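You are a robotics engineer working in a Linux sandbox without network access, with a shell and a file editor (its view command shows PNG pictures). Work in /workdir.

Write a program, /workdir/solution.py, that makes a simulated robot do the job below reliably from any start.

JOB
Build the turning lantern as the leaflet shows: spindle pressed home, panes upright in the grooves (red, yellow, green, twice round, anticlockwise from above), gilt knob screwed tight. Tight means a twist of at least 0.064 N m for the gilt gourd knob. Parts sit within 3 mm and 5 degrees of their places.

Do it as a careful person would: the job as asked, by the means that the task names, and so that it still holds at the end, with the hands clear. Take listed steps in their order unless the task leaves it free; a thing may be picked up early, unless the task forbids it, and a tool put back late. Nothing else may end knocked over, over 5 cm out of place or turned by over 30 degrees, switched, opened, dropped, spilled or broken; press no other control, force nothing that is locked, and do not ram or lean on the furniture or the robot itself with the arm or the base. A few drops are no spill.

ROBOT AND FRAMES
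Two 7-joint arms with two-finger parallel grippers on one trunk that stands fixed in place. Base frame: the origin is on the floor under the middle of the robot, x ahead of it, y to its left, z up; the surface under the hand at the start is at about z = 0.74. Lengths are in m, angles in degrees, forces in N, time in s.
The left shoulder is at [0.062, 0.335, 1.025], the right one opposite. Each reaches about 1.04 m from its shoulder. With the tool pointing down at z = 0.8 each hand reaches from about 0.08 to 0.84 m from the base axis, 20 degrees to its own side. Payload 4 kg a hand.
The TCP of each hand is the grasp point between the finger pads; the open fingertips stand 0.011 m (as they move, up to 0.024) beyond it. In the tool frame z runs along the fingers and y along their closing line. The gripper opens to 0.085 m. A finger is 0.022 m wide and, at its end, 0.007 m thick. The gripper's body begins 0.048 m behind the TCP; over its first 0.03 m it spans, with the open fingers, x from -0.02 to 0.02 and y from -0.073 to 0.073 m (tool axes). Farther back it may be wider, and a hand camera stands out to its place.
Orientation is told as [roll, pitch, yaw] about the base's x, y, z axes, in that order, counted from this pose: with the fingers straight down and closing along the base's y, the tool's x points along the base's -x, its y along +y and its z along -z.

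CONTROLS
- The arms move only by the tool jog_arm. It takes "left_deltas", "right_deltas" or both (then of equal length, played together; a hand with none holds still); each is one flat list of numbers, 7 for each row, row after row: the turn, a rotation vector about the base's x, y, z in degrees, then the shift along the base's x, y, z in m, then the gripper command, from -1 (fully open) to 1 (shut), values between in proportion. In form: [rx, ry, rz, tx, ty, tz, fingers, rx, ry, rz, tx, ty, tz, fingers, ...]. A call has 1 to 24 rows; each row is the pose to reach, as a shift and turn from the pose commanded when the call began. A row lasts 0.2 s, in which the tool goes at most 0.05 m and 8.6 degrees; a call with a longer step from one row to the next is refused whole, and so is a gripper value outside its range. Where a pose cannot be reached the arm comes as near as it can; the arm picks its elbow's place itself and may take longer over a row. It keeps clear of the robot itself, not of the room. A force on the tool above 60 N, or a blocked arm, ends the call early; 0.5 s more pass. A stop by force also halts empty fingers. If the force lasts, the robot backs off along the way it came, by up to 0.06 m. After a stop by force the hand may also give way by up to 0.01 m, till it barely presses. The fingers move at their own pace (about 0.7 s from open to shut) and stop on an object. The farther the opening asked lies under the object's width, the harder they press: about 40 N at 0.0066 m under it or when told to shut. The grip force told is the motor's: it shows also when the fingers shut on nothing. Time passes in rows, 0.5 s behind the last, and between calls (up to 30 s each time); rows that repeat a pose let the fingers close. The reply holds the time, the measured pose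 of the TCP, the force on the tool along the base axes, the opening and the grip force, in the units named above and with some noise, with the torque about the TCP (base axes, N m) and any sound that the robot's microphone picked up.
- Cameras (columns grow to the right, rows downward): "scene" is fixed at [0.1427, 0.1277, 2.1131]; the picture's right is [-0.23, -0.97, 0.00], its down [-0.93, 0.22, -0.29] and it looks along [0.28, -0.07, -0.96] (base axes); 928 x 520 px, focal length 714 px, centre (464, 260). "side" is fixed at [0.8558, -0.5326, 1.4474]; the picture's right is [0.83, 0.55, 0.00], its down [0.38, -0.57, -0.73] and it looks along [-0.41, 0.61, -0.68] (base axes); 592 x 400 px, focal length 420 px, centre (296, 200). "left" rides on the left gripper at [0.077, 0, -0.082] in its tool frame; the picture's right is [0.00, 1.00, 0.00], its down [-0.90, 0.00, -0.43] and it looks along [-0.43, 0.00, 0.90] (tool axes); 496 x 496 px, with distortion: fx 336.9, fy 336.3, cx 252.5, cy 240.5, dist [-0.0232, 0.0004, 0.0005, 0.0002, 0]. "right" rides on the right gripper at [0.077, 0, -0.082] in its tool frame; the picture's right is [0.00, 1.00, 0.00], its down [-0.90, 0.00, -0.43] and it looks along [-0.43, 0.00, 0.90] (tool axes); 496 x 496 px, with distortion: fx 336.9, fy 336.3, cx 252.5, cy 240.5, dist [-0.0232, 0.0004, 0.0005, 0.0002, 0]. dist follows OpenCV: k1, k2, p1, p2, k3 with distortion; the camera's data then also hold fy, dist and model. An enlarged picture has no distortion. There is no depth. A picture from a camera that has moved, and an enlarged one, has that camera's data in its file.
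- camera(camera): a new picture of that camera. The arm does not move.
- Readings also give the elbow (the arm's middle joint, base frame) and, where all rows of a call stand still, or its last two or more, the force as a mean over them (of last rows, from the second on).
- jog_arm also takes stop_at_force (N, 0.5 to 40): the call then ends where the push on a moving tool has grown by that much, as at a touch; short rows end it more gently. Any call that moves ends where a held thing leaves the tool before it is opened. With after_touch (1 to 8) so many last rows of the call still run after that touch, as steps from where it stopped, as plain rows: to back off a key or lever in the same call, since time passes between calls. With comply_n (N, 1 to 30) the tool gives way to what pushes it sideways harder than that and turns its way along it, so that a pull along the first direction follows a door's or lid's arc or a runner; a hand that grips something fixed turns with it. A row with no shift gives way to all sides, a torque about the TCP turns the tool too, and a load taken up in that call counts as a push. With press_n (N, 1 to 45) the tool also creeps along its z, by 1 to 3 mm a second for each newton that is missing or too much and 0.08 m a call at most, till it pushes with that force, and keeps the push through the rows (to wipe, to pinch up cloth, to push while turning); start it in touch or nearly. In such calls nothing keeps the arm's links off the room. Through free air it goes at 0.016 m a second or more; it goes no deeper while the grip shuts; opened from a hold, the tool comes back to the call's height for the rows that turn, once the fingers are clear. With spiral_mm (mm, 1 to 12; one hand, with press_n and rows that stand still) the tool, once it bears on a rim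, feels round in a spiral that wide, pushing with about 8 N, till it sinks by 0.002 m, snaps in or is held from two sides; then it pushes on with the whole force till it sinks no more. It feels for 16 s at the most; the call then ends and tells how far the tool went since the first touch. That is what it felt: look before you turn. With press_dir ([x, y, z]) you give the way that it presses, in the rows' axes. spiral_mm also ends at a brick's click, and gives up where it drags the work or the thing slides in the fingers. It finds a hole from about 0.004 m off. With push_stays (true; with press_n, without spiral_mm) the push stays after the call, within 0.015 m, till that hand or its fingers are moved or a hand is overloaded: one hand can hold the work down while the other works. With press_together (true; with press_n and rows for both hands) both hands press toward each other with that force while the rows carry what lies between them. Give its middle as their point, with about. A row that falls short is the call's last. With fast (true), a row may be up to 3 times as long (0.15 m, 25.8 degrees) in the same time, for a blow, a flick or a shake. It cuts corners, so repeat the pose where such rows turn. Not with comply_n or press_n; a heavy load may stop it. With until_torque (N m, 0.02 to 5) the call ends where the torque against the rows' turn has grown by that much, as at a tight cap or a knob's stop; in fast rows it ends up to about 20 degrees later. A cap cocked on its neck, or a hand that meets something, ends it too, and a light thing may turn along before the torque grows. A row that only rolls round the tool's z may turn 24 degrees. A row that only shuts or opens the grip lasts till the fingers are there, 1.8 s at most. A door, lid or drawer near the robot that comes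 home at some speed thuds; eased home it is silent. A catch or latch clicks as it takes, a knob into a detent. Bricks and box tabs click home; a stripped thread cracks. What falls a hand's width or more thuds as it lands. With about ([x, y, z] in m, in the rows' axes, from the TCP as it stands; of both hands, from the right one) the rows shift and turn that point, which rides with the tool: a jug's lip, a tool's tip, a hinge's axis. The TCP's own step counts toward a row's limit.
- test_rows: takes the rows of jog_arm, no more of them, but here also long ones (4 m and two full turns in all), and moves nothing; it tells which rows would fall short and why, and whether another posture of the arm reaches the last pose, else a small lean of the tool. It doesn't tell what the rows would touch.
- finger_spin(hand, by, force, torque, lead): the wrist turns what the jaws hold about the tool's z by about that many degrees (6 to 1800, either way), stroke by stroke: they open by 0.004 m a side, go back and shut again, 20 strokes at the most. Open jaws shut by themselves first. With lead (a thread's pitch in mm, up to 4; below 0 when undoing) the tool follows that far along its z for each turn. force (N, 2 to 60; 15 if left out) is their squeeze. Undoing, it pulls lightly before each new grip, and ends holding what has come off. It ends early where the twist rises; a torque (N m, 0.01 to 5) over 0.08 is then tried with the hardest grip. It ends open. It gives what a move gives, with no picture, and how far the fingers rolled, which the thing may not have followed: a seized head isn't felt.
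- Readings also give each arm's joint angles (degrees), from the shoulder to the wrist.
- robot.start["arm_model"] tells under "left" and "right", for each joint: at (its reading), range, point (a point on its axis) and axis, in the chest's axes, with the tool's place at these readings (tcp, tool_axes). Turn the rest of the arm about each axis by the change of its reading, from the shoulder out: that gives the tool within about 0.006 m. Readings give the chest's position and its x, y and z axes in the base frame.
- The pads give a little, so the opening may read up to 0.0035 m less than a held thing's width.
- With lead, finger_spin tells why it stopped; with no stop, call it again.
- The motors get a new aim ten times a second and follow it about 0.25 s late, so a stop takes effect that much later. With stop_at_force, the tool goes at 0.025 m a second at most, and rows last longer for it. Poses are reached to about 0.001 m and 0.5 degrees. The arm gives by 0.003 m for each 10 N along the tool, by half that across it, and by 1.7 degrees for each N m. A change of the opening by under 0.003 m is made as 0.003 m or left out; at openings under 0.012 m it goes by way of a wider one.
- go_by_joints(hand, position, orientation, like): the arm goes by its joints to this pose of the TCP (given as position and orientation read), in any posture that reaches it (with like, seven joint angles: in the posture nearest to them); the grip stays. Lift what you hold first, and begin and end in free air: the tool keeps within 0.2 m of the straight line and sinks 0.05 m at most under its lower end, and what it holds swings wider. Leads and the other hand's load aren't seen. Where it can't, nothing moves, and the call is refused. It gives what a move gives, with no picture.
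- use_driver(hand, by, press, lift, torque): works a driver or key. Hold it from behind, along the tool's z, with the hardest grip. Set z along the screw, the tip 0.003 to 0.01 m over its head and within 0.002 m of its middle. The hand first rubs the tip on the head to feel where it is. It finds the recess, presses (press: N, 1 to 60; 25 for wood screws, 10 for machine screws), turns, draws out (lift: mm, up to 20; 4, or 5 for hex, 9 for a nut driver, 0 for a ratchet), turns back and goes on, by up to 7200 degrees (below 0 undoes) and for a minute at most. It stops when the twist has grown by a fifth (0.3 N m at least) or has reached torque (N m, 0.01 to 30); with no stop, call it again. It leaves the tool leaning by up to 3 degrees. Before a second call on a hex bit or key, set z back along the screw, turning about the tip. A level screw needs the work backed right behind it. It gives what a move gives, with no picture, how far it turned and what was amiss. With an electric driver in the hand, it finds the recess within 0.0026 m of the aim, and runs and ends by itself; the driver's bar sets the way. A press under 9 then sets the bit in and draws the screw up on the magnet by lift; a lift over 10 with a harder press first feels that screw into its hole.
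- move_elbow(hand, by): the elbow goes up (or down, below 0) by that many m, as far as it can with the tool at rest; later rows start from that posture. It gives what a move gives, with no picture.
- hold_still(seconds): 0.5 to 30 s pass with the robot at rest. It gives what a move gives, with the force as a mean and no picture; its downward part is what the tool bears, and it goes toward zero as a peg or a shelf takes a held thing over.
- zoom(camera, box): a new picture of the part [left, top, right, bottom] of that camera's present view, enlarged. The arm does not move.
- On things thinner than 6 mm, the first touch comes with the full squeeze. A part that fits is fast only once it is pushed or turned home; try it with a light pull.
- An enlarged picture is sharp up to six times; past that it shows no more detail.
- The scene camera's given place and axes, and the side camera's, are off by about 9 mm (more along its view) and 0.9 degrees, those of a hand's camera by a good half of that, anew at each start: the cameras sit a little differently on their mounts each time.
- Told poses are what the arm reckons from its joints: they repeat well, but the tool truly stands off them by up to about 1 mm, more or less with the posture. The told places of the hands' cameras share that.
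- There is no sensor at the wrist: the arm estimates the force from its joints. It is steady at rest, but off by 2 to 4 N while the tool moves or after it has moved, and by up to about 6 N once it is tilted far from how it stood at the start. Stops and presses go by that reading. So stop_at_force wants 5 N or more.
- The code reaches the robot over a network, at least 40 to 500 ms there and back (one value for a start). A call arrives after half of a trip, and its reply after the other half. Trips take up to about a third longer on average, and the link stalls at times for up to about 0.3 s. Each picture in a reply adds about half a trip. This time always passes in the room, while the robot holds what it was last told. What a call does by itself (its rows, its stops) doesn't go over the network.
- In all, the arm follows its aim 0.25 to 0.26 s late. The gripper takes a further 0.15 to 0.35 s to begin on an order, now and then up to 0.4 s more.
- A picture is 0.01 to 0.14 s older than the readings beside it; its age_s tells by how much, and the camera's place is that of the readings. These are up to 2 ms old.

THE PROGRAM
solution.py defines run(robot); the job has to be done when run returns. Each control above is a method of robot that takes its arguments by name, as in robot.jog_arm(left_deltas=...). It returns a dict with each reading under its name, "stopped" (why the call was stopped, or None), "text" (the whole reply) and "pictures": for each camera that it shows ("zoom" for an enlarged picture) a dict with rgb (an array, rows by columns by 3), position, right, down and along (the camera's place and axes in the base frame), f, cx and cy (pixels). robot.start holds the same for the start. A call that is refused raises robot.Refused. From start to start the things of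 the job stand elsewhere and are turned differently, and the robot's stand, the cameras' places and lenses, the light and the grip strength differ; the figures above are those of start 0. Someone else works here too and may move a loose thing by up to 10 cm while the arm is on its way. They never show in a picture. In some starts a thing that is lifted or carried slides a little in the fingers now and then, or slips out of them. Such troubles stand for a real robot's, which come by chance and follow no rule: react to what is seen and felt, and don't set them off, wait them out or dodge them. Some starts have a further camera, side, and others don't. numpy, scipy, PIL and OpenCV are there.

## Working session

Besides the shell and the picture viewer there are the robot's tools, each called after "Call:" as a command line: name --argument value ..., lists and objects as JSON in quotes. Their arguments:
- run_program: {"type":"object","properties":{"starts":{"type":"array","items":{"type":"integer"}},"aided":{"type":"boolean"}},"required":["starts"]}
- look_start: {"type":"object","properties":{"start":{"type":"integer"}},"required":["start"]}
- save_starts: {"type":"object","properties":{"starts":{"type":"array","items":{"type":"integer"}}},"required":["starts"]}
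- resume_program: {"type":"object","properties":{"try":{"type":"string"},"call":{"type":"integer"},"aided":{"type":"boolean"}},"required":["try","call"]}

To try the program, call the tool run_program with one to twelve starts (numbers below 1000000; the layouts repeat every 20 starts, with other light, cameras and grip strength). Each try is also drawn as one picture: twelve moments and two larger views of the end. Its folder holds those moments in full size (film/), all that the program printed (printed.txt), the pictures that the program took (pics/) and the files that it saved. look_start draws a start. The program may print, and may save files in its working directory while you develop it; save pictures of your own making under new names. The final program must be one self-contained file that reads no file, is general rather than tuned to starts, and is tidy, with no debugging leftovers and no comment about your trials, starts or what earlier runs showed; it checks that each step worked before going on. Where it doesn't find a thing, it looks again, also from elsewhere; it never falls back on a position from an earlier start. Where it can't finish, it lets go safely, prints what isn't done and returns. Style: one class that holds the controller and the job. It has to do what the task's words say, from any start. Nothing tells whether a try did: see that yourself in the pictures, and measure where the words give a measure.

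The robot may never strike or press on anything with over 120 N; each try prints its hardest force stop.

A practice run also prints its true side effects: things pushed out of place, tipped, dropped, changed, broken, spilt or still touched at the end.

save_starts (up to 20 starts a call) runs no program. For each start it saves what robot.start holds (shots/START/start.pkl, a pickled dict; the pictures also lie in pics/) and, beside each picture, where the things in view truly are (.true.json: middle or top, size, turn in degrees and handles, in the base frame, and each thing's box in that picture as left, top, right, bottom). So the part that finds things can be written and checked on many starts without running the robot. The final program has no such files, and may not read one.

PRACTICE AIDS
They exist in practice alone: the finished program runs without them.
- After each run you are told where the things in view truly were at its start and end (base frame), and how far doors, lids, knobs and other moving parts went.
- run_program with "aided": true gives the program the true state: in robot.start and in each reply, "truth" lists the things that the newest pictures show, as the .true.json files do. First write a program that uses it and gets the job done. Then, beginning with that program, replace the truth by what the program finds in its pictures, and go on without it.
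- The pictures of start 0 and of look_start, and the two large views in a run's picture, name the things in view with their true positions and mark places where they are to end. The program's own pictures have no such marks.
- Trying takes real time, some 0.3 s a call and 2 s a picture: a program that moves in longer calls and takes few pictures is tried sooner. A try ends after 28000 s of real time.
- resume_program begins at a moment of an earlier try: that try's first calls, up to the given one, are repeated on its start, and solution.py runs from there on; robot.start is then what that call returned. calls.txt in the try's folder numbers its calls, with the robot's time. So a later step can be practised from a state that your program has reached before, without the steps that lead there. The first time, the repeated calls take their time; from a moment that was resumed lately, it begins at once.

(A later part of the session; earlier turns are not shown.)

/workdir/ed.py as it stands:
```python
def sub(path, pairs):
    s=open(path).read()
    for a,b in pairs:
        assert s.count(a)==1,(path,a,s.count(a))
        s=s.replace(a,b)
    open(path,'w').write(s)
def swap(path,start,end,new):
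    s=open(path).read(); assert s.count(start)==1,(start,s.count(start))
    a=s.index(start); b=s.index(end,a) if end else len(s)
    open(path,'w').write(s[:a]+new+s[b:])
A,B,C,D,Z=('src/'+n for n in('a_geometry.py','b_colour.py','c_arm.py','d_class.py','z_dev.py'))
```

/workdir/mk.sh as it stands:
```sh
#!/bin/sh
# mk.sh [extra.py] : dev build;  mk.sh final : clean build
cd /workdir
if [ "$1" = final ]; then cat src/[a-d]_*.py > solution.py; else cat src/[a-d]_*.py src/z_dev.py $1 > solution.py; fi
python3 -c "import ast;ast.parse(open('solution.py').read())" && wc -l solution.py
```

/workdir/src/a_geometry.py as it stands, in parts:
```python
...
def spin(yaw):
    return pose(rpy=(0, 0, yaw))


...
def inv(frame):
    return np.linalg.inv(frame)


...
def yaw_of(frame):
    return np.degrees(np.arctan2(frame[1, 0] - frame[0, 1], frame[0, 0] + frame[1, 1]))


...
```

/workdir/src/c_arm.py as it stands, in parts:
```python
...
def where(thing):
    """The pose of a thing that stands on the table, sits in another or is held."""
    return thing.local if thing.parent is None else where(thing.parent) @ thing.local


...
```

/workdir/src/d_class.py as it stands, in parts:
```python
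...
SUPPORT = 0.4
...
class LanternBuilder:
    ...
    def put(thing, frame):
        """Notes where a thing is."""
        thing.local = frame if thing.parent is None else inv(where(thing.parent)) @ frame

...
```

```bash
cd /workdir && sed -n 520,1125p src/d_class.py | head -330
```

```text
                continue
            above = within_reach(arm, (target @ shift(0, 0, back - 0.006))[None])[0]
            self.move(arm, above)
            if not self.move(arm, target @ shift(0, 0, -0.002 * (plan.width > WIDE)), step=0.005, stop_at_force=9):
                part.home = where(part)
                if self.clasp(arm, part, plan, grip):
                    return
            self.move(arm, above)
        raise RuntimeError(f"the {part.kind} could not be gripped")

    def look_again(self, arm, part, attempt):
        """Looks from higher up for a part that is not under the hand."""
        if attempt < 3 and part.parent is self.base:
            self.locate_base(arm)
        elif attempt < 3 and part.parent is not None:
            self.locate_rack(arm, part.parent)
        elif part.parent is not None or part.fallen or not self.visit(part):
            self.miss(part)

    def clasp(self, arm, part, plan, grip):
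        """Shuts the fingers on a part, gently on a tea light's thin cup; tells whether they hold it."""
        gentle = part.kind == "tea light" or plan.width > WIDE
        self.set_opening(arm, plan.width - 0.004 if gentle else GRASPS[part.kind].width - 0.008)
        if not self.grips(arm, part, plan.width):
            self.set_opening(arm, plan.opening)
            return False
        arm.held, part.parent, part.local, part.width = part, arm, inv(grip), arm.opening
        part.usual = part.fallen = False
        return True

    def lift(self, arm):
        """Lifts what was just taken straight out of its rack or off the table."""
        self.move(arm, raised(arm.local, 0.024), step=0.008)

    def release(self, arm, parent):
        """Lets go of what the hand holds."""
        part, frame = arm.held, where(arm.held)
        arm.held, part.parent = None, parent
        self.put(part, frame)
        self.set_opening(arm, part.width + 0.012)

    def rise(self, arm):
        """Draws the hand back along its fingers."""
        self.move(arm, within_reach(arm, (arm.local @ shift(0, 0, 0.045))[None])[0], step=0.048)

    def on_table(self, points, margin):
        """Which points lie that far inside the table's edge."""
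        return (points[..., :2] @ self.table[:, :2].T + self.table[:, 2]).max(-1) < -margin

    def set_at(self, arm, place, parent):
        """Lowers the held part to a pose and lets go of it there."""
        part = arm.held
        target = place @ inv(part.local)
        if np.linalg.norm((target - arm.local)[:3, 3]) > 0.003:
            self.travel(arm, raised(target, 0.02 + slack(arm)))
            self.move(arm, raised(target, -0.0003), step=0.002, stop_at_force=7)
        if over(part, place) > 0.004 + slack(arm) / 2:
            self.move(arm, raised(target, 0.05))
            raise RuntimeError(f"the {part.kind} met something on its way down")
        self.release(arm, parent)
        self.put(part, place)
        self.rise(arm)

    def put_down(self, arm, resting, next_plan):
        """Sets the held part on a free place, so that it rests as given and suits its next grip."""
        part = arm.held
        size = np.linalg.norm(apply(resting, np.vstack(BULKS[part.kind].corners))[:, :2], axis=1).max()
        points = ground((0.5, 0), (0.26, 0.55), 0.025, 0.01).reshape(-1, 3)
        room = gaps(points[:, None], size, self.standing())
        lantern = np.min([np.linalg.norm(points - frame[:3, 3], axis=1) for frame in (where(self.base), self.site)], 0)
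        worth = (12 * np.minimum(room, 0.06) + 12 * np.minimum(lantern - size, 0.22)
                 - np.linalg.norm(points - where(part)[:3, 3], axis=1))
        reach = np.linalg.norm((points - arm.shoulder)[:, :2], axis=1)
        free = np.flatnonzero(self.on_table(points, size + 0.04) & (room > 0.015) & (lantern > size + 0.12)
                              & (reach > 0.3) & (reach < 0.66))
        free = free[np.argsort(-worth[free])[:36]]
        if not len(free):
            raise RuntimeError(f"there is no room to put the {part.kind} down")
        places = np.array([pose((*points[k, :2], TABLE), (0, 0, yaw)) @ resting
                           for k in free for yaw in range(0, 360, 30)])
        scores = np.repeat(worth[free], 12) + sum(self.rate(arm, places @ hand, part.width + 0.016)
                                                  for hand in (inv(part.local), next_plan.hands[0]))
        best = np.argsort(-scores)[:80]
        bends = np.array([way_to(arm, place @ inv(part.local))[1] for place in places[best]])
        self.set_at(arm, places[best[np.argmax(scores[best] - 3 * ramp(bends, 22, 5))]], None)

    def put_back(self, arm):
        """Sets the held part where it was taken from."""
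        part = arm.held
        if part.usual and part.rack is not None:
            slots = np.array([where(part.rack) @ part.slot @ spin(turn) for turn in GRASPS[part.kind].turns])
            self.set_at(arm, slots[self.rate(arm, slots @ inv(part.local), part.width).argmax()], part.rack)
        else:
            self.set_at(arm, part.home, None)
            self.forget(part)

    def best_grip(self, part, plan):
        """The score of the best of a plan's grips on a part, and the arm for it."""
        frames = where(part) @ np.array(all_hands(plan))
        return max(((self.rate(arm, frames, plan.opening, but=[part]).max() + 2 * arm.side * where(part)[1, 3], arm)
                    for arm in self.arms), key=lambda option: option[0])

    def put_aside(self, part):
        """Moves a loose part to a free place; a lying knob is stood up if the hand can get at it for that."""
        if not self.visit(part):
            self.miss(part)
        usual, lean = GRASPS[part.kind], lean_of(where(part))
        if lean < 45:
            ways = [(plan, np.eye(4), usual) for plan in (usual, *(leaning(usual, angle) for angle in (18, 33, 48)))]
        else:
            ways = [(lying_knob([30 - tilt], [180]), pose((0, 0, tilt / 5 * MM), (0, tilt, 0)), usual)
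                    for tilt in (0, 15) if lean - tilt < 105]
            ways.append((lying_knob(range(-45, 31, 15), [180, 0]), KNOB_LYING, lying_knob([30], [180])))
        plan, resting, next_plan = next((way for way in ways if self.best_grip(part, way[0])[0] > 0.3),
                                        max(ways, key=lambda way: self.best_grip(part, way[0])[0]))
        score, arm = self.best_grip(part, plan)
        if score < -4:
            return self.nudge(part)
        self.take(arm, part, plan)
        self.lift(arm)
        self.put_down(arm, resting, next_plan)
        if not self.visit(part):
            self.miss(part)

    # ------------------------------------------------------------ making room

    def drag(self, whole, handles, offset):
        """Slides a thing over the table by the best of some handles: itself or parts that stand in it."""
        inside = [whole] + self.inside(whole)
        options = []
        for arm, handle in [(arm, handle) for arm in self.arms for handle in handles]:
            plan = GRASPS[handle.kind]
            frames = where(handle) @ np.array(all_hands(plan))
            scores = (self.rate(arm, frames, plan.opening, but=[handle])
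                      + self.rate(arm, offset @ frames, plan.opening, but=inside))
            options.append((scores.max(), arm, handle, narrowed(plan, [all_hands(plan)[scores.argmax()]])))
        _, arm, handle, plan = max(options, key=lambda option: option[0])
        parent = handle.parent
        self.take(arm, handle, plan)
        start = arm.local
        arm.held, handle.parent = None, parent
        self.put(handle, handle.home)
        self.move(arm, offset @ start, step=0.005, stop_at_force=15)
        whole.local = shift(*(arm.local - start)[:2, 3]) @ whole.local
        self.set_opening(arm, handle.width + 0.012)
        self.rise(arm)

    def overreach(self, points):
        """How much too far these places of the base are for an arm to work at all its seats."""
        return np.max([np.linalg.norm((points - arm.shoulder)[..., :2], axis=-1) - limit
                       for arm, limit in zip(self.arms, (0.605, 0.585))], axis=0)

    def base_in_reach(self):
        return self.overreach(where(self.base)[:3, 3]) < 0.008

    def make_room(self):
        """Slides the base to where both arms reach all of it, and first clears its way."""
        self.site = where(self.base)
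        if self.base_in_reach():
            return
        start = self.site[:3, 3] + 0.01 * UP
        sites = ground((0.48, 0), (0.1, 0.2), 0.008, 0.01).reshape(-1, 3)
        sites = sites[self.overreach(sites) < 0]
        paths = start + (sites - start)[:, None] * np.linspace(0.2, 1, 5)[:, None]
        about = [thing for thing in self.standing(self.base) if thing.parent is None]
        small = [thing for thing in about if thing.kind in ("tea light", "wheel", "knob")]
        large = [thing for thing in about if thing.kind not in ("tea light", "wheel", "knob")]
        in_the_way = np.array([gaps(paths, 0.102, [thing]) < 0.012 for thing in small]).reshape(-1, len(sites))
        cost = (np.linalg.norm(sites - start, axis=1) + 0.04 * in_the_way.sum(0) + ~self.on_table(sites, 0.11)
                - 3 * np.minimum(gaps(paths, 0.102, large), 0.02) - np.minimum(gaps(paths[:, -1:], 0.102, large), 0.05))
        best = cost.argmin()
        self.site = pose((*sites[best, :2], TABLE))
        for thing, blocks in zip(small, in_the_way[:, best]):
            if blocks:
                self.put_aside(thing)
        tall = [part for part in self.things if part.seat is not None and part.kind != "tea light"]
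        top = max(tall, key=lambda part: STEPS.index(part.kind), default=self.base)
        self.drag(self.base, [part for part in tall if part.kind == top.kind] or [self.base],
                  shift(*(self.site - where(self.base))[:2, 3]))

    def draw_nearer(self, arm, rack):
        """Draws a rack a little nearer if its farthest part is at the end of the arm's reach."""
        parts = self.inside(rack)
        way = max(((arm.shoulder - where(part)[:3, 3])[:2] for part in parts), key=np.linalg.norm)
        if np.linalg.norm(way) > 0.695:
            self.drag(rack, parts, shift(*unit(way) * (np.linalg.norm(way) - 0.682)))
            self.locate_rack(arm, rack)

    # ------------------------------------------------------------ picking up what has fallen

    def best_rescue(self, part):
        """The score, the arm and the plan of the best way to pick up a fallen part."""
        options = []
        for cost, plan in rescue_grasps(part.kind):
            hands = np.array([hand for hand in all_hands(plan) if lean_of(where(part) @ hand) < 70])
            for arm in self.arms if len(hands) else ():
                frames = where(part) @ hands
                scores = 2 * frames[:, 2, 2] - cost + np.minimum(*(
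                    self.rate(arm, frames @ shift(0, 0, back), plan.opening, but=[part]) for back in (0, 0.04)))
                options.append((scores.max(), arm, plan, hands[scores.argmax()]))
        return max(options, key=lambda option: option[0], default=(-20, None, None, None))

    def rescue(self, part):
        """Picks up a fallen part; gives the arm that then holds it with its usual grip."""
        for _ in range(5):
            score, arm, plan, hand = self.best_rescue(part)
            if score > -3:
                self.take(arm, part, narrowed(plan, [hand]))
                self.lift(arm)
                return arm if plan is GRASPS[part.kind] else self.hand_over(arm, part)
            self.nudge(part)
            if not part.fallen:
                return self.fetch(part)
        raise RuntimeError(f"the fingers cannot get at the {part.kind}")

    def room_gained(self, points, ways, part):
        """How much it is worth to shift a fallen part, given by points on it, in each of these ways."""
        flat = points[::4] * (1, 1, 0) + (TABLE + 0.012) * UP
        room = np.array([gaps((flat + share * ways[:, None]).reshape(-1, 1, 3), 0, self.standing(part))
                         for share in (0, 0.25, 0.5, 1)]).reshape(4, len(ways), -1)
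        middles = points.mean(0) + ways
        reach = np.min([np.linalg.norm((middles - arm.shoulder)[:, :2], axis=1) for arm in self.arms], axis=0)
        return (2 * np.minimum(room[-1].min(1), 0.03) + 4 * np.minimum(room[-1], 0.03).mean(1)
                + 8 * np.diff(np.minimum(room.min(2), 0.005), axis=0).min(0) - np.linalg.norm(ways, axis=1) / 4
                - 3 * np.maximum(np.abs(reach - 0.48) - 0.18, 0) - ~self.on_table(middles, 0.07))

    def nudge(self, part):
        """Shifts a fallen part to where it has more room: a pane under the fingertips, others by a push from behind."""
        points = apply(where(part), surface(SHAPES[part.kind])[0])
        ways = np.array([(*polar(length, angle), 0) for length in (0.04, 0.065, 0.1) for angle in ALL_ROUND])
        worth, flat = self.room_gained(points, ways, part), part.kind == "pane"
        opening, options = 0.02 * flat, []
        for way, gain in zip(ways, worth):
            if gain > np.median(worth):
                start = press_point(points) if flat else push_point(points, unit(way))
                way = way + 0.02 * unit(way) * (not flat)
                hands = np.array([pose(start, (0, lean, yaw)) @ shift(0, 0, finger_reach(opening) + abs(lean) / 5 * MM)
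                                  for lean in (0, 25, -25, 50) for yaw in range(0, 360, 30)])
                stages = [(shift(*share * way + 0.005 * flat * UP) @ hands, [part] * (flat or share > 0))
                          for share in (0, 0.5, 1)]
                for arm in self.arms:
                    scores = 3 * hands[:, 2, 2] + np.min([self.rate(arm, frames, opening, but)
                                                          for frames, but in stages], axis=0)
                    options.append((scores.max() + 20 * gain * (scores.max() > -3), arm, hands[scores.argmax()], way))
        score, arm, hand, way = max(options, key=lambda option: option[0], default=(-9, None, None, None))
        if score < -5:
            raise RuntimeError(f"the {part.kind} cannot be reached")
        self.travel(arm, raised(hand, 0.016), opening)
        self.move(arm, raised(hand, -0.005 * flat), step=0.0015, stop_at_force=6)
        self.move(arm, shift(*way) @ arm.local, step=0.004, **{"press_n" if flat else "stop_at_force": 8})
        self.rise(arm)
        self.put(part, shift(*way) @ where(part))
        self.forget(part)
        self.seek(part)

    def meeting(self, giver, relative, opening):
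        """The best pose for a hand to offer its part to the other one, which is to come as given in its frame."""
        taker, middle = self.other(giver), giver.held.local @ MIDDLES[giver.held.kind]

        def score(frames, _):
            under = (frames @ middle)[:, :3, 3] * (1, 1, 0) + (TABLE + 0.01) * UP
            total = (20 * np.minimum(self.clearance(frames, giver.opening, giver), 0.04) - 5 * frames[:, 2, 3]
                     + 10 * np.minimum(gaps(under[:, None], 0, self.standing()), 0.08) + 2 * self.on_table(under, 0.12)
                     - 9 * ramp(giver.side * under[:, 1], 0.0, -0.2))
            taking = frames @ relative
            for arm, hands in ((giver, frames), (taker, taking), (taker, taking @ shift(0, 0, STAND_OFF))):
                total += (self.rate(arm, hands, opening) - 2 * ramp(np.abs(posture(arm, hands)[1] - 70), 20, 45)
                          - 9 * ramp(arm.side * hands[:, 1, 2], 0.5, -0.3) - 9 * ramp(hands[:, 2, 2], 0.15, -0.3))
            return total

        frames = scattered(np.random.default_rng().uniform((0.34, -0.25, 0.88), (0.62, 0.25, 1.04), (20000, 3)))
        apt = ((giver.side * frames[:, 1, 2] > 0.3) & (taker.side * (frames @ relative)[:, 1, 2] > 0.3)
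               & (frames[:, 2, 2] > 0))
        return evolve(frames[apt][:1000], score, (0.8, 0.6, 0.4, 0.2), 400)[0]

    def hand_over(self, giver, part):
        """Passes a part to the other hand, which takes it with its usual grip; gives that arm."""
        taker, plan, width = self.other(giver), GRASPS[part.kind], part.width
        self.sight_offered(giver, part)
        for _ in range(4):
            grip = max(all_hands(plan), key=lambda hand: hand_gap(part.local @ hand, plan.opening, giver.opening))
            self.travel(giver, self.meeting(giver, part.local @ grip, plan.opening))
            waiting = where(part) @ grip @ shift(0, 0, STAND_OFF)
            self.go(taker, waiting, plan.opening)
            if self.receive(taker, part, grip):
                giver.held = None
                self.set_opening(giver, width + 0.016)
                self.move(giver, giver.local @ shift(0, 0, 0.1), step=0.02)
                return taker
            self.move(taker, taker.local @ shift(0, 0, 0.045), waiting)
            self.sight_offered(giver, part)
        raise RuntimeError(f"the {part.kind} was not handed over")

    def sight_offered(self, giver, part):
        """Measures a part that is to be handed over, with the camera of the hand that holds it."""
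        found = self.search_held(giver, [self.look_at(giver, part, margin=0.015)], part)
        if found.support > SUPPORT:
            self.put(part, found.pose)

    def receive(self, taker, part, grip):
        """Takes a part that the other hand offers, if that is seen and lies still; tells whether it did."""
        giver = self.other(taker)
        opening = giver.opening
        self.sight_offered(giver, part)
        if (np.linalg.norm(turn_of(inv(taker.local) @ where(part) @ grip)) > 20
                or self.move(taker, where(part) @ grip @ shift(0, 0, 0.045), step=0.03)):
            return False
        found = self.measure([self.look_at(taker, part)], part, (3, 3, 2, 2, 2, 15 if part.kind == "post" else 2),
                             axes=taker.local @ shift(0, 0, -0.02))
        if found.support < SUPPORT - 0.05:
            return False
        self.put(part, found.pose)
        return (not self.move(taker, where(part) @ grip, step=0.005, stop_at_force=9)
                and abs(giver.opening - opening) < 0.0012 and self.clasp(taker, part, GRASPS[part.kind], grip))

    # ------------------------------------------------------------ setting parts in

    def free_seats(self, part):
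        """The numbers of the seats that a part may go to."""
        taken = [other.seat for other in self.all(part.kind)]
        return [k for k in range(len(SEATS[part.kind])) if k not in taken
                and (part.kind != "pane" or part.colour in (None, COLOURS[k % 3]))]

    def best_seat(self, arm, part, hand):
        """The score, number and turn of the seat that suits a hand best; hand is in the part's frame."""
        options = [(k, turn) for k in self.free_seats(part) for turn in GRASPS[part.kind].turns]
        if not options:
            raise RuntimeError(f"no seat is left for the {part.kind}")
        frames = [where(self.base) @ SEATS[part.kind][k] @ spin(turn) @ hand for k, turn in options]
        scores = self.rate(arm, frames, GRASPS[part.kind].width + 0.012, but=[part] + [self.roof] * (part is self.knob))
```

```bash
cd /workdir && sed -n 850,1125p src/d_class.py; cat src/z_dev.py
```

```text
        return scores.max(), *options[scores.argmax()]

    def choose(self, part):
        """The score, the arm and the plan that suit both a part's place and its seat."""
        usual, choices = GRASPS[part.kind], []
        for arm in self.arms:
            for hand in usual.hands:
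                plan = narrowed(usual, [spin(turn) @ hand for turn in usual.turns])
                score = self.rate(arm, where(part) @ np.array(plan.hands), plan.opening, but=[part]).max()
                score += self.best_seat(arm, part, hand)[0] + 2 * arm.side * where(part)[1, 3]
                choices.append((score, arm, plan))
        return max(choices, key=lambda choice: choice[0])

    def fetch(self, part):
        """Takes a part from where it is; gives the arm that holds it."""
        if part is self.knob and not part.fallen and not self.visit(part):
            self.miss(part)
        for _ in range(5):
            if part.parent is None and not part.fallen and (lean_of(where(part)) > 45 or self.choose(part)[0] < -5):
                self.put_aside(part)
        if part.fallen:
            return self.rescue(part)
        _, arm, plan = self.choose(part)
        if part.parent is part.rack is not None and not part.rack.exact:
            self.locate_rack(arm, part.rack)
            self.draw_nearer(arm, part.rack)
        self.take(arm, part, plan)
        self.lift(arm)
        return arm

    def sight(self, arm, part, seat):
        """Measures the held part and what it goes into; gives the pose that the part is to take."""
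        wide = self.locate_base(arm)
        target = where(self.base) @ seat
        if part.kind == "pane":
            posts = sorted(self.all("post"), key=lambda post: apart(where(post), target))[:2]
            tops = [apply(where(post), [(0, 0, 0.125), (0, 0, 0.145)]) for post in posts]
            close = self.look(arm, np.vstack(tops + [apply(where(part), block((-0.032, 0.032), (0,), (0,)))]), 0.014)
            for post in posts:
                tenon = where(post) @ shift(0, 0, 0.01)
                seen = self.measure([close, wide], post, (0.3, 0.3, 0, 1.5, 1.5, 1.5), axes=tenon)
                if seen.support > SUPPORT - 0.1:
                    self.put(post, seen.pose)
            wide = self.look_at(arm, part, margin=0.006)
        elif part.kind == "post":
            close = self.look(arm, [where(part)[:3, 3], apply(target, (0, 0, 0.02))], 0.022)
        else:
            close = self.look_at(arm, part, margin=0.012)
        self.inspect(arm, part, [wide, close] if part.kind in ("post", "pane") else [close, wide])
        if part is self.knob:
            seen = self.measure([wide, close], self.roof, (2, 2, 1, 0.5, 0.5, 1))
            if seen.support > SUPPORT - 0.1:
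                self.put(self.roof, seen.pose)
                target = pose(apply(seen.pose, (0, 0, STUD_FOOT)), (0, 0, yaw_of(target)))
        return target

    def lower(self, arm, part, target, heights, step, force):
        """Lowers the held part over its seat, with the hand's turn as it is; tells whether it was stopped."""
        foot = where(part)[:3, 3]
        heights = np.minimum(heights, over(part, target))
        return self.move(arm, *[shift(*(target[:3, 3] + height * UP - foot)) @ arm.local for height in heights],
                         step=step, stop_at_force=force)

    def bring_over(self, arm, part, seat):
        """Holds a part over its seat, sinking gently as it may have slid; gives the pose that it is to take."""
        hover, entry = np.array(HOVER[part.kind]) * MM
        for _ in range(3):
            stand = raised(where(self.base) @ seat @ inv(part.local), hover)
            self.travel(arm, raised(stand, max(slack(arm) + entry + 0.002 - hover, 0)))
            self.move(arm, within_reach(arm, stand[None])[0], step=0.0025, stop_at_force=7)
            target = self.sight(arm, part, seat)
            if posture(arm, (target @ inv(part.local))[None])[0][0] > REACH + 0.004:
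                raise RuntimeError("the lantern is out of reach")
            offset = inv(raised(target, hover)) @ where(part)
            if apart(where(part), target) < 0.003 and over(part, target) < entry - 0.003:
                break
            if np.linalg.norm(offset[:3, 3]) < 0.01 and np.linalg.norm(turn_of(offset)) < 4:
                break
        return target

    def insert(self, arm, part):
        """Brings the held part to a free seat and sets it in."""
        entry = HOVER[part.kind][1] * MM
        _, number, turn = self.best_seat(arm, part, inv(part.local))
        finish = {"spindle": self.press_spindle, "pane": self.slide_pane, "knob": self.start_knob}
        for _ in range(4):
            target = self.bring_over(arm, part, SEATS[part.kind][number] @ spin(turn))
            if part.kind != "pane":
                self.move(arm, raised(target @ inv(part.local), min(entry + 0.005, over(part, target))), step=0.015)
            if finish.get(part.kind, self.set_down)(arm, part, target, entry):
                part.seat = number
                self.release(arm, self.base)
                return
            self.move(arm, raised(arm.local, max(entry + 0.01 - over(part, target), 0.005)), step=0.015)
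        raise RuntimeError(f"the {part.kind} does not go in")

    def set_down(self, arm, part, target, entry):
        """Lowers a part into its seat; tells whether it got there."""
        self.lower(arm, part, target, (entry + 0.002, -0.0003), 0.002, 7)
        return over(part, target) < 0.002

    def press_spindle(self, arm, part, target, entry):
        """Sets the spindle in its bush and presses it home; tells whether it went in."""
        self.lower(arm, part, target, (entry + 0.002, 0.002), 0.002, 7)
        if over(part, target) > entry - 0.003:
            return False
        for _ in range(3):
            reply = self.call("jog_arm", **{arm.name + "_deltas": [0, 0, 0, 0, 0, 0, arm.grip] * 12}, press_n=45)
            if "snap" in reply.get("heard", ""):
                break
        return True

    def slide_pane(self, arm, part, target, entry):
        """Sets a pane between the tops of its two posts and slides it down."""
        posts = sorted(self.all("post"), key=lambda post: apart(where(post), target))[:2]
        tops = [apply(inv(target) @ where(post), (0, 0, 0.13)) for post in posts]
        middle = (tops[0] + tops[1]) / 2
        line = (tops[0] - tops[1]) * np.sign(tops[0][0] - tops[1][0])
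        mouth = target @ pose((middle[0], middle[1], 0), (0, 0, np.degrees(np.arctan2(line[1], line[0]))))
        self.move(arm, raised(mouth @ inv(part.local), entry + 0.006), step=0.015)
        if self.lower(arm, part, mouth, (entry + 0.003, entry - 0.008), 0.0012, 6):
            return False
        self.move(arm, *[raised(target @ inv(part.local), height) for height in (0.05, 0.0005)], step=0.006,
                  stop_at_force=10)
        return over(part, target) < 0.03

    def start_knob(self, arm, part, target, entry):
        """Sets the knob on its stud and gives it a first turn."""
        self.lower(arm, part, target, (entry + 0.002, 0), 0.001, 6)
        if over(part, target) > entry - 0.002:
            return False
        self.turn_knob(arm)
        return True

    def turn_knob(self, arm):
        """Gives the knob a turn; tells whether it is tight."""
        reply = self.call("finger_spin", hand=arm.name, by=360, force=15, torque=TIGHT, lead=1.0)
        return "rose to the torque" in (reply["stopped"] or "")

    def tighten(self):
        """Screws the knob down, setting the hand on it anew for each turn."""
        if self.knob.seat is None:
            self.install("knob")
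        arm = min(self.arms, key=lambda arm: apart(arm.local, where(self.knob)))
        plan, tight = GRASPS["knob"], False
        for _ in range(14):
            self.set_opening(arm, plan.opening)
            found = self.measure([self.look_at(arm, self.knob)], self.knob, (1.5, 1.5, 4, 2, 2, 0))
            if found.support < SUPPORT - 0.1:
                self.knob.seat = None
                self.forget(self.knob)
                raise RuntimeError("the knob is not on its stud")
            self.put(self.knob, level(found.pose))
            if tight and found.pose[2, 3] - where(self.roof)[2, 3] < STUD_FOOT + 0.003:
                return self.rise(arm)
            self.move(arm, pose(found.pose[:3, 3], (0, 0, yaw_of(arm.local))) @ plan.hands[0], step=0.01)
            tight = self.turn_knob(arm)
        raise RuntimeError("the knob does not come tight")

    def check_seat(self, arm, part):
        """Makes sure by a look that a part sits in its seat; if it does not, it is to be taken again."""
        place = SEATS[part.kind][part.seat]
        place = place @ spin(yaw_of(inv(place) @ part.local))
        turns = part.kind in ("post", "pane", "roof")
        for height, spread in ((0, (1.5, 1.5, 4, 2, 2, 2 * turns)), (0.008, (4, 4, 12, 5, 5, 4 * turns))):
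            if height:
                self.rise(arm)
                self.locate_base(arm)
            seat = where(self.base) @ place
            view = self.look_at(arm, part, margin=0.01 + 2 * height)
            found = self.measure([view], part, spread, raised(seat, height))
            # A part that seems to lie under its seat is merely nearer to the camera than it looks.
            ray = found.pose[:3, 3] - view.frame[:3, 3]
            found.pose = shift(*ray * max(seat[2, 3] - found.pose[2, 3], 0) / ray[2]) @ found.pose
            offset = inv(seat) @ found.pose
            if (found.support > SUPPORT - 0.1 and lean_of(offset) < 4.5
                    and np.linalg.norm(offset[:3, 3]) < (0.006 if part.kind == "pane" else 0.003)):
                return self.put(part, raised(found.pose, -offset[2, 3]))
        part.seat = None
        self.put(part, found.pose)
        if found.support < SUPPORT - 0.1:
            self.forget(part)
        raise RuntimeError(f"the {part.kind} does not sit in its seat")

    # ------------------------------------------------------------ the job

    def prepare(self):
        """Parks the arms, finds the things and calibrates the hands' cameras."""
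        for arm in self.arms:
            with suppress(RuntimeError):
                self.call("go_by_joints", hand=arm.name, position=arm.park[:3, 3].tolist(),
                          orientation=[0, 0, -90 * arm.side], like=[-10, 15, 0, 85, 0, 80, -80])
        self.base.local, self.base.exact = None, False
        self.seek(self.base)
        for arm in self.arms:
            if not any(self.calibrate(arm) for _ in range(2)):
                raise RuntimeError(f"the {arm.name} camera could not be calibrated")
        self.base.exact, self.site = True, where(self.base)
        for thing in self.things:
            if thing.parent is None and thing is not self.base:
                thing.local = None
        self.survey()

    def next_part(self, kind):
        """The part to go on with; a fallen one that the fingers cannot get at waits for the others."""
        waiting = [part for part in self.all(kind) if part.seat is None]
        for thing in [waiting[0].rack] * (waiting[0].rack is not None) + waiting:
            if thing.fallen:
                self.forget(thing)
            if thing.local is None:
                self.seek(thing)
        if not any(part.fallen for part in waiting):
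            return waiting[0]
        return max(waiting, key=lambda part: self.choose(part)[0] if not part.fallen
                   else 9 if self.best_rescue(part)[0] > -3 else -5)

    def install(self, kind):
        """Puts a part of this kind in its place, from wherever it is."""
        arm = next((arm for arm in self.arms if arm.held is not None), None)
        if arm is None:
            part = self.next_part(kind)
            if kind != "tea light" or self.choose(part)[0] < -3:
                self.make_room()
            if kind == "post" and self.knob.local is not None and apart(where(self.knob), self.site) < 0.21:
                self.put_aside(self.knob)
            arm = self.fetch(part)
        part = arm.held
        part.usual = True
        self.insert(arm, part)
        if part is not self.knob:
            self.rise(arm)
            self.check_seat(arm, part)

    def recover(self, keep=True):
        """Draws the hands back, and sets down what is not on its way to a seat within reach."""
        for arm in self.arms:
            if arm.held is not None and not (keep and arm.held.usual and self.base_in_reach()):
                self.put_back(arm)
            elif arm.local[2, 3] < 1.0:
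                self.rise(arm)

    def persist(self, step, *arguments):
        """Does a step; after a trouble it draws back and tries again from what it then finds."""
        for attempt in range(TRIES):
            try:
                if attempt:
                    self.recover()
                return step(*arguments)
            except TROUBLES:
                if attempt == TRIES - 1:
                    raise

    def build(self):
        """Does the job, or as much of it as can be done, and leaves the hands clear."""
        try:
            self.persist(self.prepare)
            self.assemble()
        except TROUBLES as trouble:
            left = [kind for kind in STEPS if any(part.seat is None for part in self.all(kind))]
            print(f"Stopped, as {trouble}. Not done: {', '.join(left + ['screwing the knob tight'])}.")
            with suppress(*TROUBLES):
                self.recover(keep=False)
        for arm in self.arms:
            with suppress(*TROUBLES):
                self.park(arm)

    def assemble(self):
        """Follows the leaflet's steps."""
        for kind in STEPS:
            while any(part.seat is None for part in self.all(kind)):
                self.persist(self.install, kind)
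        self.persist(self.tighten)


def run(robot):
    LanternBuilder(robot).build()


# ================================================================ DEV ONLY
import pickle, time, traceback, os, warnings
warnings.filterwarnings('ignore','Gimbal')
def show(T): return '['+' '.join(f'{v:.1f}' for v in T[:3,3]*1000)+'|'+' '.join(f'{v:.1f}' for v in Rotation.from_matrix(T[:3,:3]).as_euler('xyz',degrees=True))+']'
def draw(view,items):
    im=view.rgb[...,::-1].copy()
    for shape,frame,others in items:
        s=outline(view,shape,frame,others,250)
        if len(s[0])<3: continue
        m=matches(view,frame,s,2.0); px=project(view,apply(frame,s[0]))
        for p,w,o in zip(px,m.weight/s[2],m.offset):
            cv2.circle(im,(int(round(p[0]*16)),int(round(p[1]*16))),16,(0,255,0) if w>.4 and abs(o)<1.2 else (255,0,255),-1,cv2.LINE_AA,4)
    return im
class Dev(LanternBuilder):
    limit=900; n=0; nf=0; t=0; depth=0
    def log(s,*a): print(f'{s.n:4d} {s.t:6.1f}',*a)
    def call(s,control,**k):
        if s.n>s.limit: raise KeyError('dev limit')
        r=super().call(control,**k); s.n+=1; s.t=r.get('time_s',s.t)
        if control in('zoom','camera'): return r
        arm=s.arms[0] if 'left_deltas' in k or k.get('hand')=='left' else s.arms[1]
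        o={a:b for a,b in k.items() if 'deltas' not in a and a!='hand'}; rows=len(k.get(arm.name+'_deltas',[]))//7
        s.log(' ',control[:3],arm.name[0],rows,o if control!='go_by_joints' and o else '',show(arm.local),'w%.1f g%.0f'%(arm.opening*1000,arm.squeeze),'F',r[arm.name+'_wrist_force'],'j3 %d j7 %d'%(arm.joints[2],arm.joints[6]) if lean_of(arm.local)<10 else str([round(q) for q in arm.joints]),('STOP '+str(r['stopped'])[10:60]) if r['stopped'] else '')
        extra={a:b for a,b in r.items() if not a.startswith(('left','right','chest','stopped')) and a not in('text','stopped','time_s','pictures','truth')}
        if extra: s.log('    ',extra)
        return r
    def measure(s,views,thing,spread,guess=None,axes=None,whole=False):
        g0=where(thing) if guess is None else guess; t=time.process_time(); f=super().measure(views,thing,spread,guess,axes,whole); s.nf+=1
        shape=joined([(SHAPES[thing.kind],np.eye(4))]+[(SHAPES[q.kind],q.local) for q in s.inside(thing)]) if whole else None
        held=any(a.held is thing for a in s.arms)
        s.log('  fit#%d'%s.nf,thing.kind,'HELD '+show(inv(views[0].hand)@f.pose) if held else show(f.pose),'step',(f.step*(1e3,1e3,1e3,1,1,1)).round(1).tolist(),'sup %.2f t%.1f'%(f.support,time.process_time()-t))
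        near=[o for o in s.things if o is not thing and o.local is not None and (o.parent is None or o.parent.local is not None) and (shape is None or o.parent is not thing) and apart(where(o),f.pose)<.2]
        others=[(SHAPES[o.kind],where(o)) for o in near]
        for i,v in enumerate(views): cv2.imwrite(f'fit{s.nf:03d}{"abcdef"[i]}.jpg',draw(v,[(shape or SHAPES[thing.kind],f.pose,others)]))
        pickle.dump(Record(kind=thing.kind,guess=g0,spread=spread,axes=axes,result=f,held=held,inside=[(q.kind,q.local) for q in s.inside(thing)] if whole else [],others=[(o.kind,where(o)) for o in near],
            views=[Record(rgb=int(v.rgb.sum(dtype=np.int64)),frame=v.frame,f=v.f,centre=v.centre,hand=v.hand,tint=v.tint,opening=v.opening) for v in views]),open(f'fit{s.nf:03d}.pkl','wb'))
        return f
    def look(s,arm,*a,**k):
        v=super().look(arm,*a,**k); v.opening=arm.opening; return v
    def survey(s,*a,**k):
        super().survey(*a,**k); s.log('SURVEY',*[f'{t.kind} {show(where(t)) if t.local is not None else None};' for t in s.things if t.parent is None])
    def solve_mount(s,arm,shots):
        ok=super().solve_mount(arm,shots); s.log('MOUNT',arm.name,ok,show(inv(CAMERA)@arm.mount),show(s.base.local)); return ok
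    def check_seat(s,arm,part):
        super().check_seat(arm,part); s.log('SEATED',part.kind,part.seat)
    def install(s,kind):
        s.log('INSTALL',kind); s.save(); return super().install(kind)
    def persist(s,step,*a):
        def logged(*a):
            try: return step(*a)
            except TROUBLES as e:
                s.log('TROUBLE',e,'@',' < '.join(f.name for f in traceback.extract_tb(e.__traceback__)[:0:-1])); raise
        return super().persist(logged,*a)
    def recover(s,keep=True):
        try: return super().recover(keep)
        except TROUBLES as e: s.log('TROUBLE in recover',e); raise
    def assemble(s):
        super().assemble(); s.log('ALL-DONE')
    def build_rest(s):
        s.assemble()
        for arm in s.arms: s.park(arm)
    def complete(s,kind):
        while any(p.seat is None for p in s.all(kind)): s.persist(s.install,kind)
    drops=()
    def lift(s,arm):
        super().lift(arm)
        if s.drops and not getattr(arm.held,'dropped',0):
            arm.held.dropped=1
            if s.drops[0] is None: return s.drops.pop(0)
            dx,dy,dz,rx,ry=s.drops.pop(0); s.log('DEV DROP',arm.held.kind,dx,dy,dz,rx,ry)
            s.move(arm,raised(arm.local,dz*MM),shift(dx*MM,dy*MM,dz*MM)@arm.local@pose(rpy=(rx,ry,0)))
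            arm.grip=0.0; s.move(arm,raised(arm.local,0.05),step=0.012)
    def best_rescue(s,part):
        r=super().best_rescue(part)
        if r[1] is None: s.log('RESCUE none'); return r
        s.log('RESCUE %.2f'%r[0],r[1].name,'w%.1f'%(r[2].width*1e3),'usual' if r[2] is GRASPS[part.kind] else '',show(r[3]),'lean %.0f'%lean_of(where(part)@r[3])); return r
    def find_fallen(s,part,place):
        r=super().find_fallen(part,place); s.log('FALLEN',r,part.kind,part.colour,show(where(part)@MIDDLES[part.kind]) if r else place); s.save(); return r
    def identify(s,views,part,frame):
        s.log('COVER',show(frame@MIDDLES[part.kind])); return super().identify(views,part,frame)
    def save(s):
        robot,s.robot=s.robot,None; pickle.dump({k:v for k,v in s.__dict__.items()},open(f'state{s.n:04d}.pkl','wb')); s.robot=robot
def upgrade(b):
    b.read(b.robot.start)
    slots={'spindle':[SPINDLE_SLOT],'post':POST_SLOTS,'pane':PANE_SLOTS}
    for t in b.things:
        k=[i for i,o in enumerate(b.all(t.kind)) if o is t][0]
        d=dict(rack=b.all('pane rack' if t.kind=='pane' else 'post rack')[0] if t.kind in slots else None,slot=slots[t.kind][k] if t.kind in slots else None,colour=None,exact=t is b.base,fallen=False,last=getattr(t,'lost_at',None),home=None,width=None,usual=False)
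        for a,v in d.items(): t.__dict__.setdefault(a,v)
def run(robot):
    b=Dev(robot)
    try:
        DEV_MAIN(b)
    except Exception:
        traceback.print_exc(file=__import__('sys').stdout)
    print(' '*3000)
def DEV_MAIN(b): b.build()
_br=bead_redness
def bead_redness(*a):
    r=_br(*a); print('bead %.2f'%r); return r
_cv=cover
def cover(views,shape,seeds):
    r=_cv(views,shape,seeds); print('share %.2f'%r[1]); _cv.n=getattr(_cv,'n',0)+1
    pickle.dump([Record(**{k:x for k,x in v.__dict__.items() if k not in('cache','covers')}) for v in views],open(f'views{_cv.n}.pkl','wb'))
    cv2.imwrite(f'cover{_cv.n}.jpg',np.vstack([np.hstack([draw(v,[(shape,r[0],[])]) for v in views]),np.hstack([np.dstack([(v.evidence*127+128).astype(np.uint8)]*3) for v in views])]))
    return r
_bc=band_contrast
def band_contrast(*a):
    r=_bc(*a); print('band %.2f'%r); return r
```

```bash
cd /workdir && python3 - <<'P'
from ed import *
sub(D,[("""        if found.support > SUPPORT:
            self.put(part, found.pose)

    def receive""","""        if found.support > SUPPORT:
            part.home = part.home @ spin(yaw_of(inv(where(part)) @ found.pose))
            self.put(part, found.pose)

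    def receive""")])
P
./mk.sh; awk 'length>120' src/[a-d]*.py; ls runs | tail -30; cat runs/043_start84/printed.txt | grep -a -E 'INSTALL|TROUBLE|FALLEN|RESCUE' | head -40
```

```text
2197 solution.py
037_start71
037_start72
037_start73
037_start74
037_start75
038_start64
038_start68
038_start71
038_start72
039_start68
040_start68
041_start64
041_start68
041_start71
041_start72
042_start76
042_start77
042_start78
042_start79
042_start80
042_start81
042_start82
042_start83
042_start84
042_start85
042_start86
042_start87
043_start78
043_start84
044_start84
  32   93.6 INSTALL tea light
  47  124.8 INSTALL tea light
  63  151.3 INSTALL tea light
  79  177.9 INSTALL spindle
  97  215.3 INSTALL wheel
 113  245.5 INSTALL post
 129  279.3 INSTALL post
 144  309.3 INSTALL post
 159  340.0 INSTALL post
 166  355.1 TROUBLE the post slipped out of the fingers @ lose < follow < go < travel < bring_over < insert < install < install
 167  356.1 INSTALL post
 178  373.6 FALLEN True post None [525.5 221.0 745.1|-90.3 75.0 -77.0]
 178  373.6 RESCUE 2.37 left w22.1  [-19.4 -4.8 50.0|165.0 90.0 0.0] lean 0
 178  373.6 RESCUE 2.37 left w22.1  [-19.4 -4.8 50.0|165.0 90.0 0.0] lean 0
 192  430.2 TROUBLE the post slipped out of the fingers @ lose < follow < move < hand_over < rescue < fetch < install < install
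 194  433.1 INSTALL post
 208  463.2 FALLEN True post None [375.6 230.4 749.1|-110.7 -89.7 -160.9]
 208  463.2 RESCUE 2.23 right w22.9  [19.1 0.0 58.2|0.0 -70.0 180.0] lean 20
 208  463.2 RESCUE 2.23 right w22.9  [19.1 0.0 58.2|0.0 -70.0 180.0] lean 20
 238  554.6 INSTALL post
 254  586.4 INSTALL post
 279  639.4 INSTALL pane
 309  694.0 INSTALL pane
 326  726.2 INSTALL pane
    s.log('INSTALL',kind); s.save(); return super().install(kind)
```

```bash
cd /workdir && cat src/a_geometry.py | sed -n 1,260p
```

```text
"""Builds the turning lantern with two arms.

Every part has a small model of convex pieces. Colour maps tell roughly where a part is; the
model's edges are then fitted to enlarged hand-camera pictures: on the table, in the fingers
and in the lantern. Lengths are in m (the models' in mm), angles in degrees. A hand's frame has
its origin at the TCP, z up along the fingers, y along their closing line and the camera at -x.
"""
from contextlib import suppress
from types import SimpleNamespace as Record

import cv2
import numpy as np
from scipy.optimize import least_squares
from scipy.spatial import ConvexHull
from scipy.spatial.transform import Rotation

MM = 1e-3
TABLE = 0.74
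UP = np.array([0.0, 0.0, 1.0])


# ---------------------------------------------------------------- poses

def pose(xyz=(0, 0, 0), rpy=(0, 0, 0)):
    """A 4 x 4 pose from a position and [roll, pitch, yaw]."""
    frame = np.eye(4)
    frame[:3, :3] = Rotation.from_euler("xyz", rpy, degrees=True).as_matrix()
    frame[:3, 3] = xyz
    return frame


def shift(x=0.0, y=0.0, z=0.0):
    return pose((x, y, z))


def spin(yaw):
    return pose(rpy=(0, 0, yaw))


def twist(step):
    """Poses from rows of [shift, rotation vector in degrees]."""
    step = np.asarray(step, float)
    frames = np.zeros(step.shape[:-1] + (4, 4))
    frames[..., :3, :3] = Rotation.from_rotvec(step[..., 3:], degrees=True).as_matrix()
    frames[..., :3, 3] = step[..., :3]
    frames[..., 3, 3] = 1
    return frames


def inv(frame):
    return np.linalg.inv(frame)


def apply(frame, points):
    return np.asarray(points) @ frame[:3, :3].T + frame[:3, 3]


def unit(vectors):
    return vectors / np.maximum(np.linalg.norm(vectors, axis=-1, keepdims=True), 1e-12)


def turn_of(frame):
    """The rotation vector of a pose, in degrees."""
    return Rotation.from_matrix(frame[:3, :3]).as_rotvec(degrees=True)


def yaw_of(frame):
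    return np.degrees(np.arctan2(frame[1, 0] - frame[0, 1], frame[0, 0] + frame[1, 1]))


def lean_of(frame):
    return np.degrees(np.arccos(np.clip(frame[2, 2], -1, 1)))


def level(frame):
    return pose(frame[:3, 3], (0, 0, yaw_of(frame)))


def grounded(frame):
    """A pose set level on the table."""
    return pose((*frame[:2, 3], TABLE), (0, 0, yaw_of(frame)))


def bearing(origin, place):
    """The direction from one point to another, seen from above."""
    return np.degrees(np.arctan2(place[1] - origin[1], place[0] - origin[0]))


def apart(a, b):
    """The distance of two poses, seen from above."""
    return float(np.linalg.norm(a[:2, 3] - b[:2, 3]))


def placed(frames, points):
    return points @ frames[:, :3, :3].transpose(0, 2, 1) + frames[:, None, :3, 3]


def scattered(places):
    """Poses at these places, turned anyhow."""
    frames = np.tile(np.eye(4), (len(places), 1, 1))
    frames[:, :3, :3], frames[:, :3, 3] = Rotation.random(len(places), 3).as_matrix(), places
    return frames


def evolve(frames, score, sizes, count):
    """The best pose and its score, found by varying the best of some poses by ever smaller steps."""
    random = np.random.default_rng(2)
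    for size in sizes:
        scores = score(frames, size)
        best = frames[np.argsort(-scores)[:int(10 + 90 * size)]]
        steps = random.normal(0, size, (count, 6)) * random.uniform(0.2, 1, (count, 1)) * (0.02, 0.02, 0.02, 25, 25, 25)
        frames = np.vstack([best, best[random.integers(len(best), size=count)] @ twist(steps)])
    return best[0], scores.max()


# ---------------------------------------------------------------- models of the parts

def block(x, y, z, turn=0.0):
    return apply(spin(turn), [(i, j, k) for i in x for j in y for k in z])


def lathe(profile, sides=32, at=(0, 0), turn=0.0):
    """The corners of a round piece from its (radius, height) profile."""
    angles = np.radians(turn + np.arange(sides) * 360 / sides)
    return np.array([(at[0] + r * np.cos(a), at[1] + r * np.sin(a), z)
                     for r, z in profile for a in angles])


def model(pieces, loops=(), covers=()):
    """A model from convex pieces, closed lines on upward faces, and pieces that only hide."""
    hulls = [ConvexHull(np.asarray(corners, float) * MM) for corners in list(pieces) + list(covers)]
    planes = [np.unique(hull.equations.round(7), axis=0) for hull in hulls]
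    edges = np.array([[*hull.points[np.delete(hull.simplices[face], k)],
                       hull.equations[face, :3], hull.equations[other, :3]]
                      for hull in hulls[:len(pieces)] for face, others in enumerate(hull.neighbors)
                      for k, other in enumerate(others) if other > face]).reshape(-1, 4, 3)
    a, b, n1, n2 = edges.transpose(1, 0, 2)
    keep = (n1 * n2).sum(1) < 0.99999
    for out, back in ((n1, n2), (n2, n1)):
        inward = -unit(back - out * (out * back).sum(1, keepdims=True))
        beside = (a + b) / 2 + 0.05 * MM * (out + inward)
        for piece in planes:
            keep &= (beside @ piece[:, :3].T + piece[:, 3]).max(1) > 0
    lines = [[a, b, UP, -UP] for loop in loops
             for a, b in zip(np.asarray(loop) * MM, np.roll(loop, 1, axis=0) * MM)]
    return Record(planes=planes, corners=[hull.points[hull.vertices] for hull in hulls],
                  edges=np.concatenate([edges[keep], np.reshape(lines, (-1, 4, 3))]))


def joined(parts):
    """One model from (model, pose) pairs."""
    planes, corners, edges = [], [], []
    for shape, frame in parts:
        planes += [p @ inv(frame) for p in shape.planes]
        corners += [apply(frame, c) for c in shape.corners]
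        edges.append(shape.edges @ frame[:3, :3].T)
        edges[-1][:, :2] += frame[:3, 3]
    return Record(planes=planes, corners=corners, edges=np.concatenate(edges))


def bevelled(shape):
    """The model with more planes at its edges and corners, so that they tell distances well."""
    ways = unit(block(*[(-1, 0, 1)] * 3)[np.arange(27) != 13])
    planes = [np.vstack([planes, np.column_stack([ways, -(corners @ ways.T).max(0)])])
              for planes, corners in zip(shape.planes, shape.corners)]
    return Record(planes=planes, corners=shape.corners)


def polar(radius, angle):
    return radius * np.cos(np.radians(angle)), radius * np.sin(np.radians(angle))


def post_pieces():
    """Tenon, core, red bead, pin and the four fins that form the grooves."""
    pieces = [np.vstack([block((-2.8, 2.8), (-4.8, 4.8), (0,)), block((-4, 4), (-6, 6), (2.4, 20))]),
              lathe([(5.25, 20), (5.25, 130)], 12), lathe([(3, 20.6), (3, 129.4)], 16, (3.7, 0)),
              lathe([(3.6, 130), (3.6, 139), (1, 145.1)], 16)]
    for groove in (120, -120):
        for side in (1, -1):
            pieces.append(np.vstack([block((2, 11.1), (1.92 * side, 4.65 * side), (20, 125.8), groove),
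                                     block((2, 11.1), (3.4 * side, 4.65 * side), (130,), groove)]))
    return pieces


def pane_model():
    """A pane is mostly seen edge on, so that its short edges have to count several times."""
    shape = model([block((-31.8, 31.8), (-1.45, 1.45), (0, 108))])
    short = np.linalg.norm(shape.edges[:, 0] - shape.edges[:, 1], axis=1) < 5 * MM
    shape.edges = np.concatenate([shape.edges] + [shape.edges[short]] * 5)
    return shape


def finger_reach(opening):
    """How far the fingertips stand beyond the TCP at this opening."""
    return 0.0242 - 0.05715 * (1 - np.sqrt(1 - ((opening - 0.012) / 0.1143) ** 2))


def fingers(opening):
    """What the fingers hide, in the hand's frame."""
    half, tip = opening / 2 / MM, -finger_reach(opening) / MM
    covers = []
    for turn in (0, 180):
        covers += [block((-12, 12), (half - 0.2, half + 8.5), (tip - 1, tip + 39), turn),
                   block((-9, 9), (half + 7, half + 15), (tip + 4, tip + 45), turn),
                   block((-21, 21), (min(half, 12) - 0.5, 75), (tip + 38, 70), turn)]
    return model([], covers=covers)


CORNERS = [30 + 60 * k for k in range(6)]
RING_TOPS = [lathe([(r, 21)], 48, polar(30, a)) for a in (0, 120, 240) for r in (19.3, 21.6)]
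BUSH_TOP = [lathe([(r, 30)], 24) for r in (4.3, 7.95)]
MOUTHS = [apply(spin(a), [(70.6, -6.35, 36), (79.4, -6.35, 36), (79.4, 6.35, 36), (70.6, 6.35, 36)])
          for a in CORNERS]
WALLS = ([block((60.3, 69.5), (-30, 30), (14, 35.6), a + 30) for a in CORNERS]
         + [block((65.7, 84.4), (-11.4, 11.4), (14, 36), a) for a in CORNERS])
BUSH = lathe([(7.95, 14), (7.95, 30)], 24)
PLATE = lathe([(102, 0.5), (102, 11.5), (98.3, 14.7)], 6, turn=30)
SHAPES = {
    "base": model([PLATE] + WALLS, RING_TOPS + BUSH_TOP + MOUTHS, [BUSH]),
    "tea light": model([lathe([(18, 0), (18, 17.2), (17.7, 17.55)], 48),
                        lathe([(2.6, 17.55), (4.2, 22), (3.85, 27.5), (2.2, 31), (0.2, 34.5)], 16)]),
    "spindle": model([lathe([(2.2, 0), (3, 2), (3, 13)]), lathe([(7, 13), (7, 28.5), (6.5, 29)]),
                      lathe([(3, 29), (3, 85), (1, 89)])]),
    "wheel": model([lathe([(9.4, 34), (9.4, 56.7)]), lathe([(40.2, 0.3), (40.2, 36)], 64)],
                   [lathe([(39, 36.05)], 64)]),
    "post": model(post_pieces()),
    "pane": pane_model(),
    "roof": model([block((59.3, 72.4), (-30, 30), (0.3, 7.4), a + 30) for a in CORNERS]
                  + [lathe([(12.5, 0.3), (12.5, 8.2)], 24, polar(75.06, a)) for a in CORNERS]
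                  + [lathe([(12.6, 20), (12.6, 44)]), lathe([(2.9, 44), (2.9, 53), (2.2, 54)], 16)],
                  [lathe([(4.15, 8.25)], 16, polar(75.06, a)) for a in CORNERS]),
    "knob": model([lathe([(11, 0), (13.9, 4.8), (13.9, 13.1), (7.2, 19.1)], 28),
                   lathe([(7.2, 19.1), (8.8, 24.7), (5.55, 31.1), (0.5, 36.3)], 28)]),
    "post rack": model([block((-50.3, 50.3), (-80, 125), (0.5, 25))]),
    "pane rack": model([block((-71.5, 71.5), (-95.5, 95.5), (0.5, 22))]),
    "leaflet": model([[(x, y, z) for x, z in ((0, 0), (149, 257), (190, 0)) for y in (-212, 212)]]),
}

# Simpler and slightly larger models, to keep clear of.
BULKS = dict(SHAPES, **{
    "base": model([PLATE, BUSH] + WALLS),
    "tea light": model([lathe([(18.5, 0), (18.5, 18)], 12), lathe([(5, 18), (4, 35)], 6)]),
    "spindle": model([lathe([(7.5, 0), (7.5, 29), (3, 89)], 8)]),
    "wheel": model([lathe([(41, 0), (41, 38)], 16), lathe([(10, 38), (10, 57)], 8)]),
    "post": model([block((-9, 7), (-12, 12), (0, 145))]),
    "pane": model([block((-32, 32), (-4, 4), (0, 108))]),
    "roof": model([lathe([(13, 20), (13, 54)], 8)] + [piece for a in CORNERS for piece in (
        block((58, 74), (-48, 48), (0, 9), a + 30), block((85, 112), (-4, 4), (0, 24), a),
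        np.vstack([block((12,), (-4, 4), (22, 40), a), block((75,), (-4, 4), (0, 14), a)]))]),
    "knob": model([lathe([(14, 0), (14, 14), (8, 30), (2, 37)], 8)]),
})
BULKS = {kind: bevelled(shape) for kind, shape in BULKS.items()}

MIDDLES = {kind: shift(0, 0, np.vstack(shape.corners)[:, 2].max() / 2) for kind, shape in BULKS.items()}

# Places in the racks (the rows nearest to the robot first) and in the lantern.
POST_SLOTS = [pose((x * MM, y * MM, 6 * MM), (0, 0, -90)) for x in (-30, 30) for y in (-55, 0, 55)]
SPINDLE_SLOT = shift(0, 105 * MM, 12 * MM)
PANE_SLOTS = [pose((x * MM, y * MM, 4 * MM), (0, 0, 90)) for x in (-55, 0, 55) for y in (48, -48)]
SEATS = {
```

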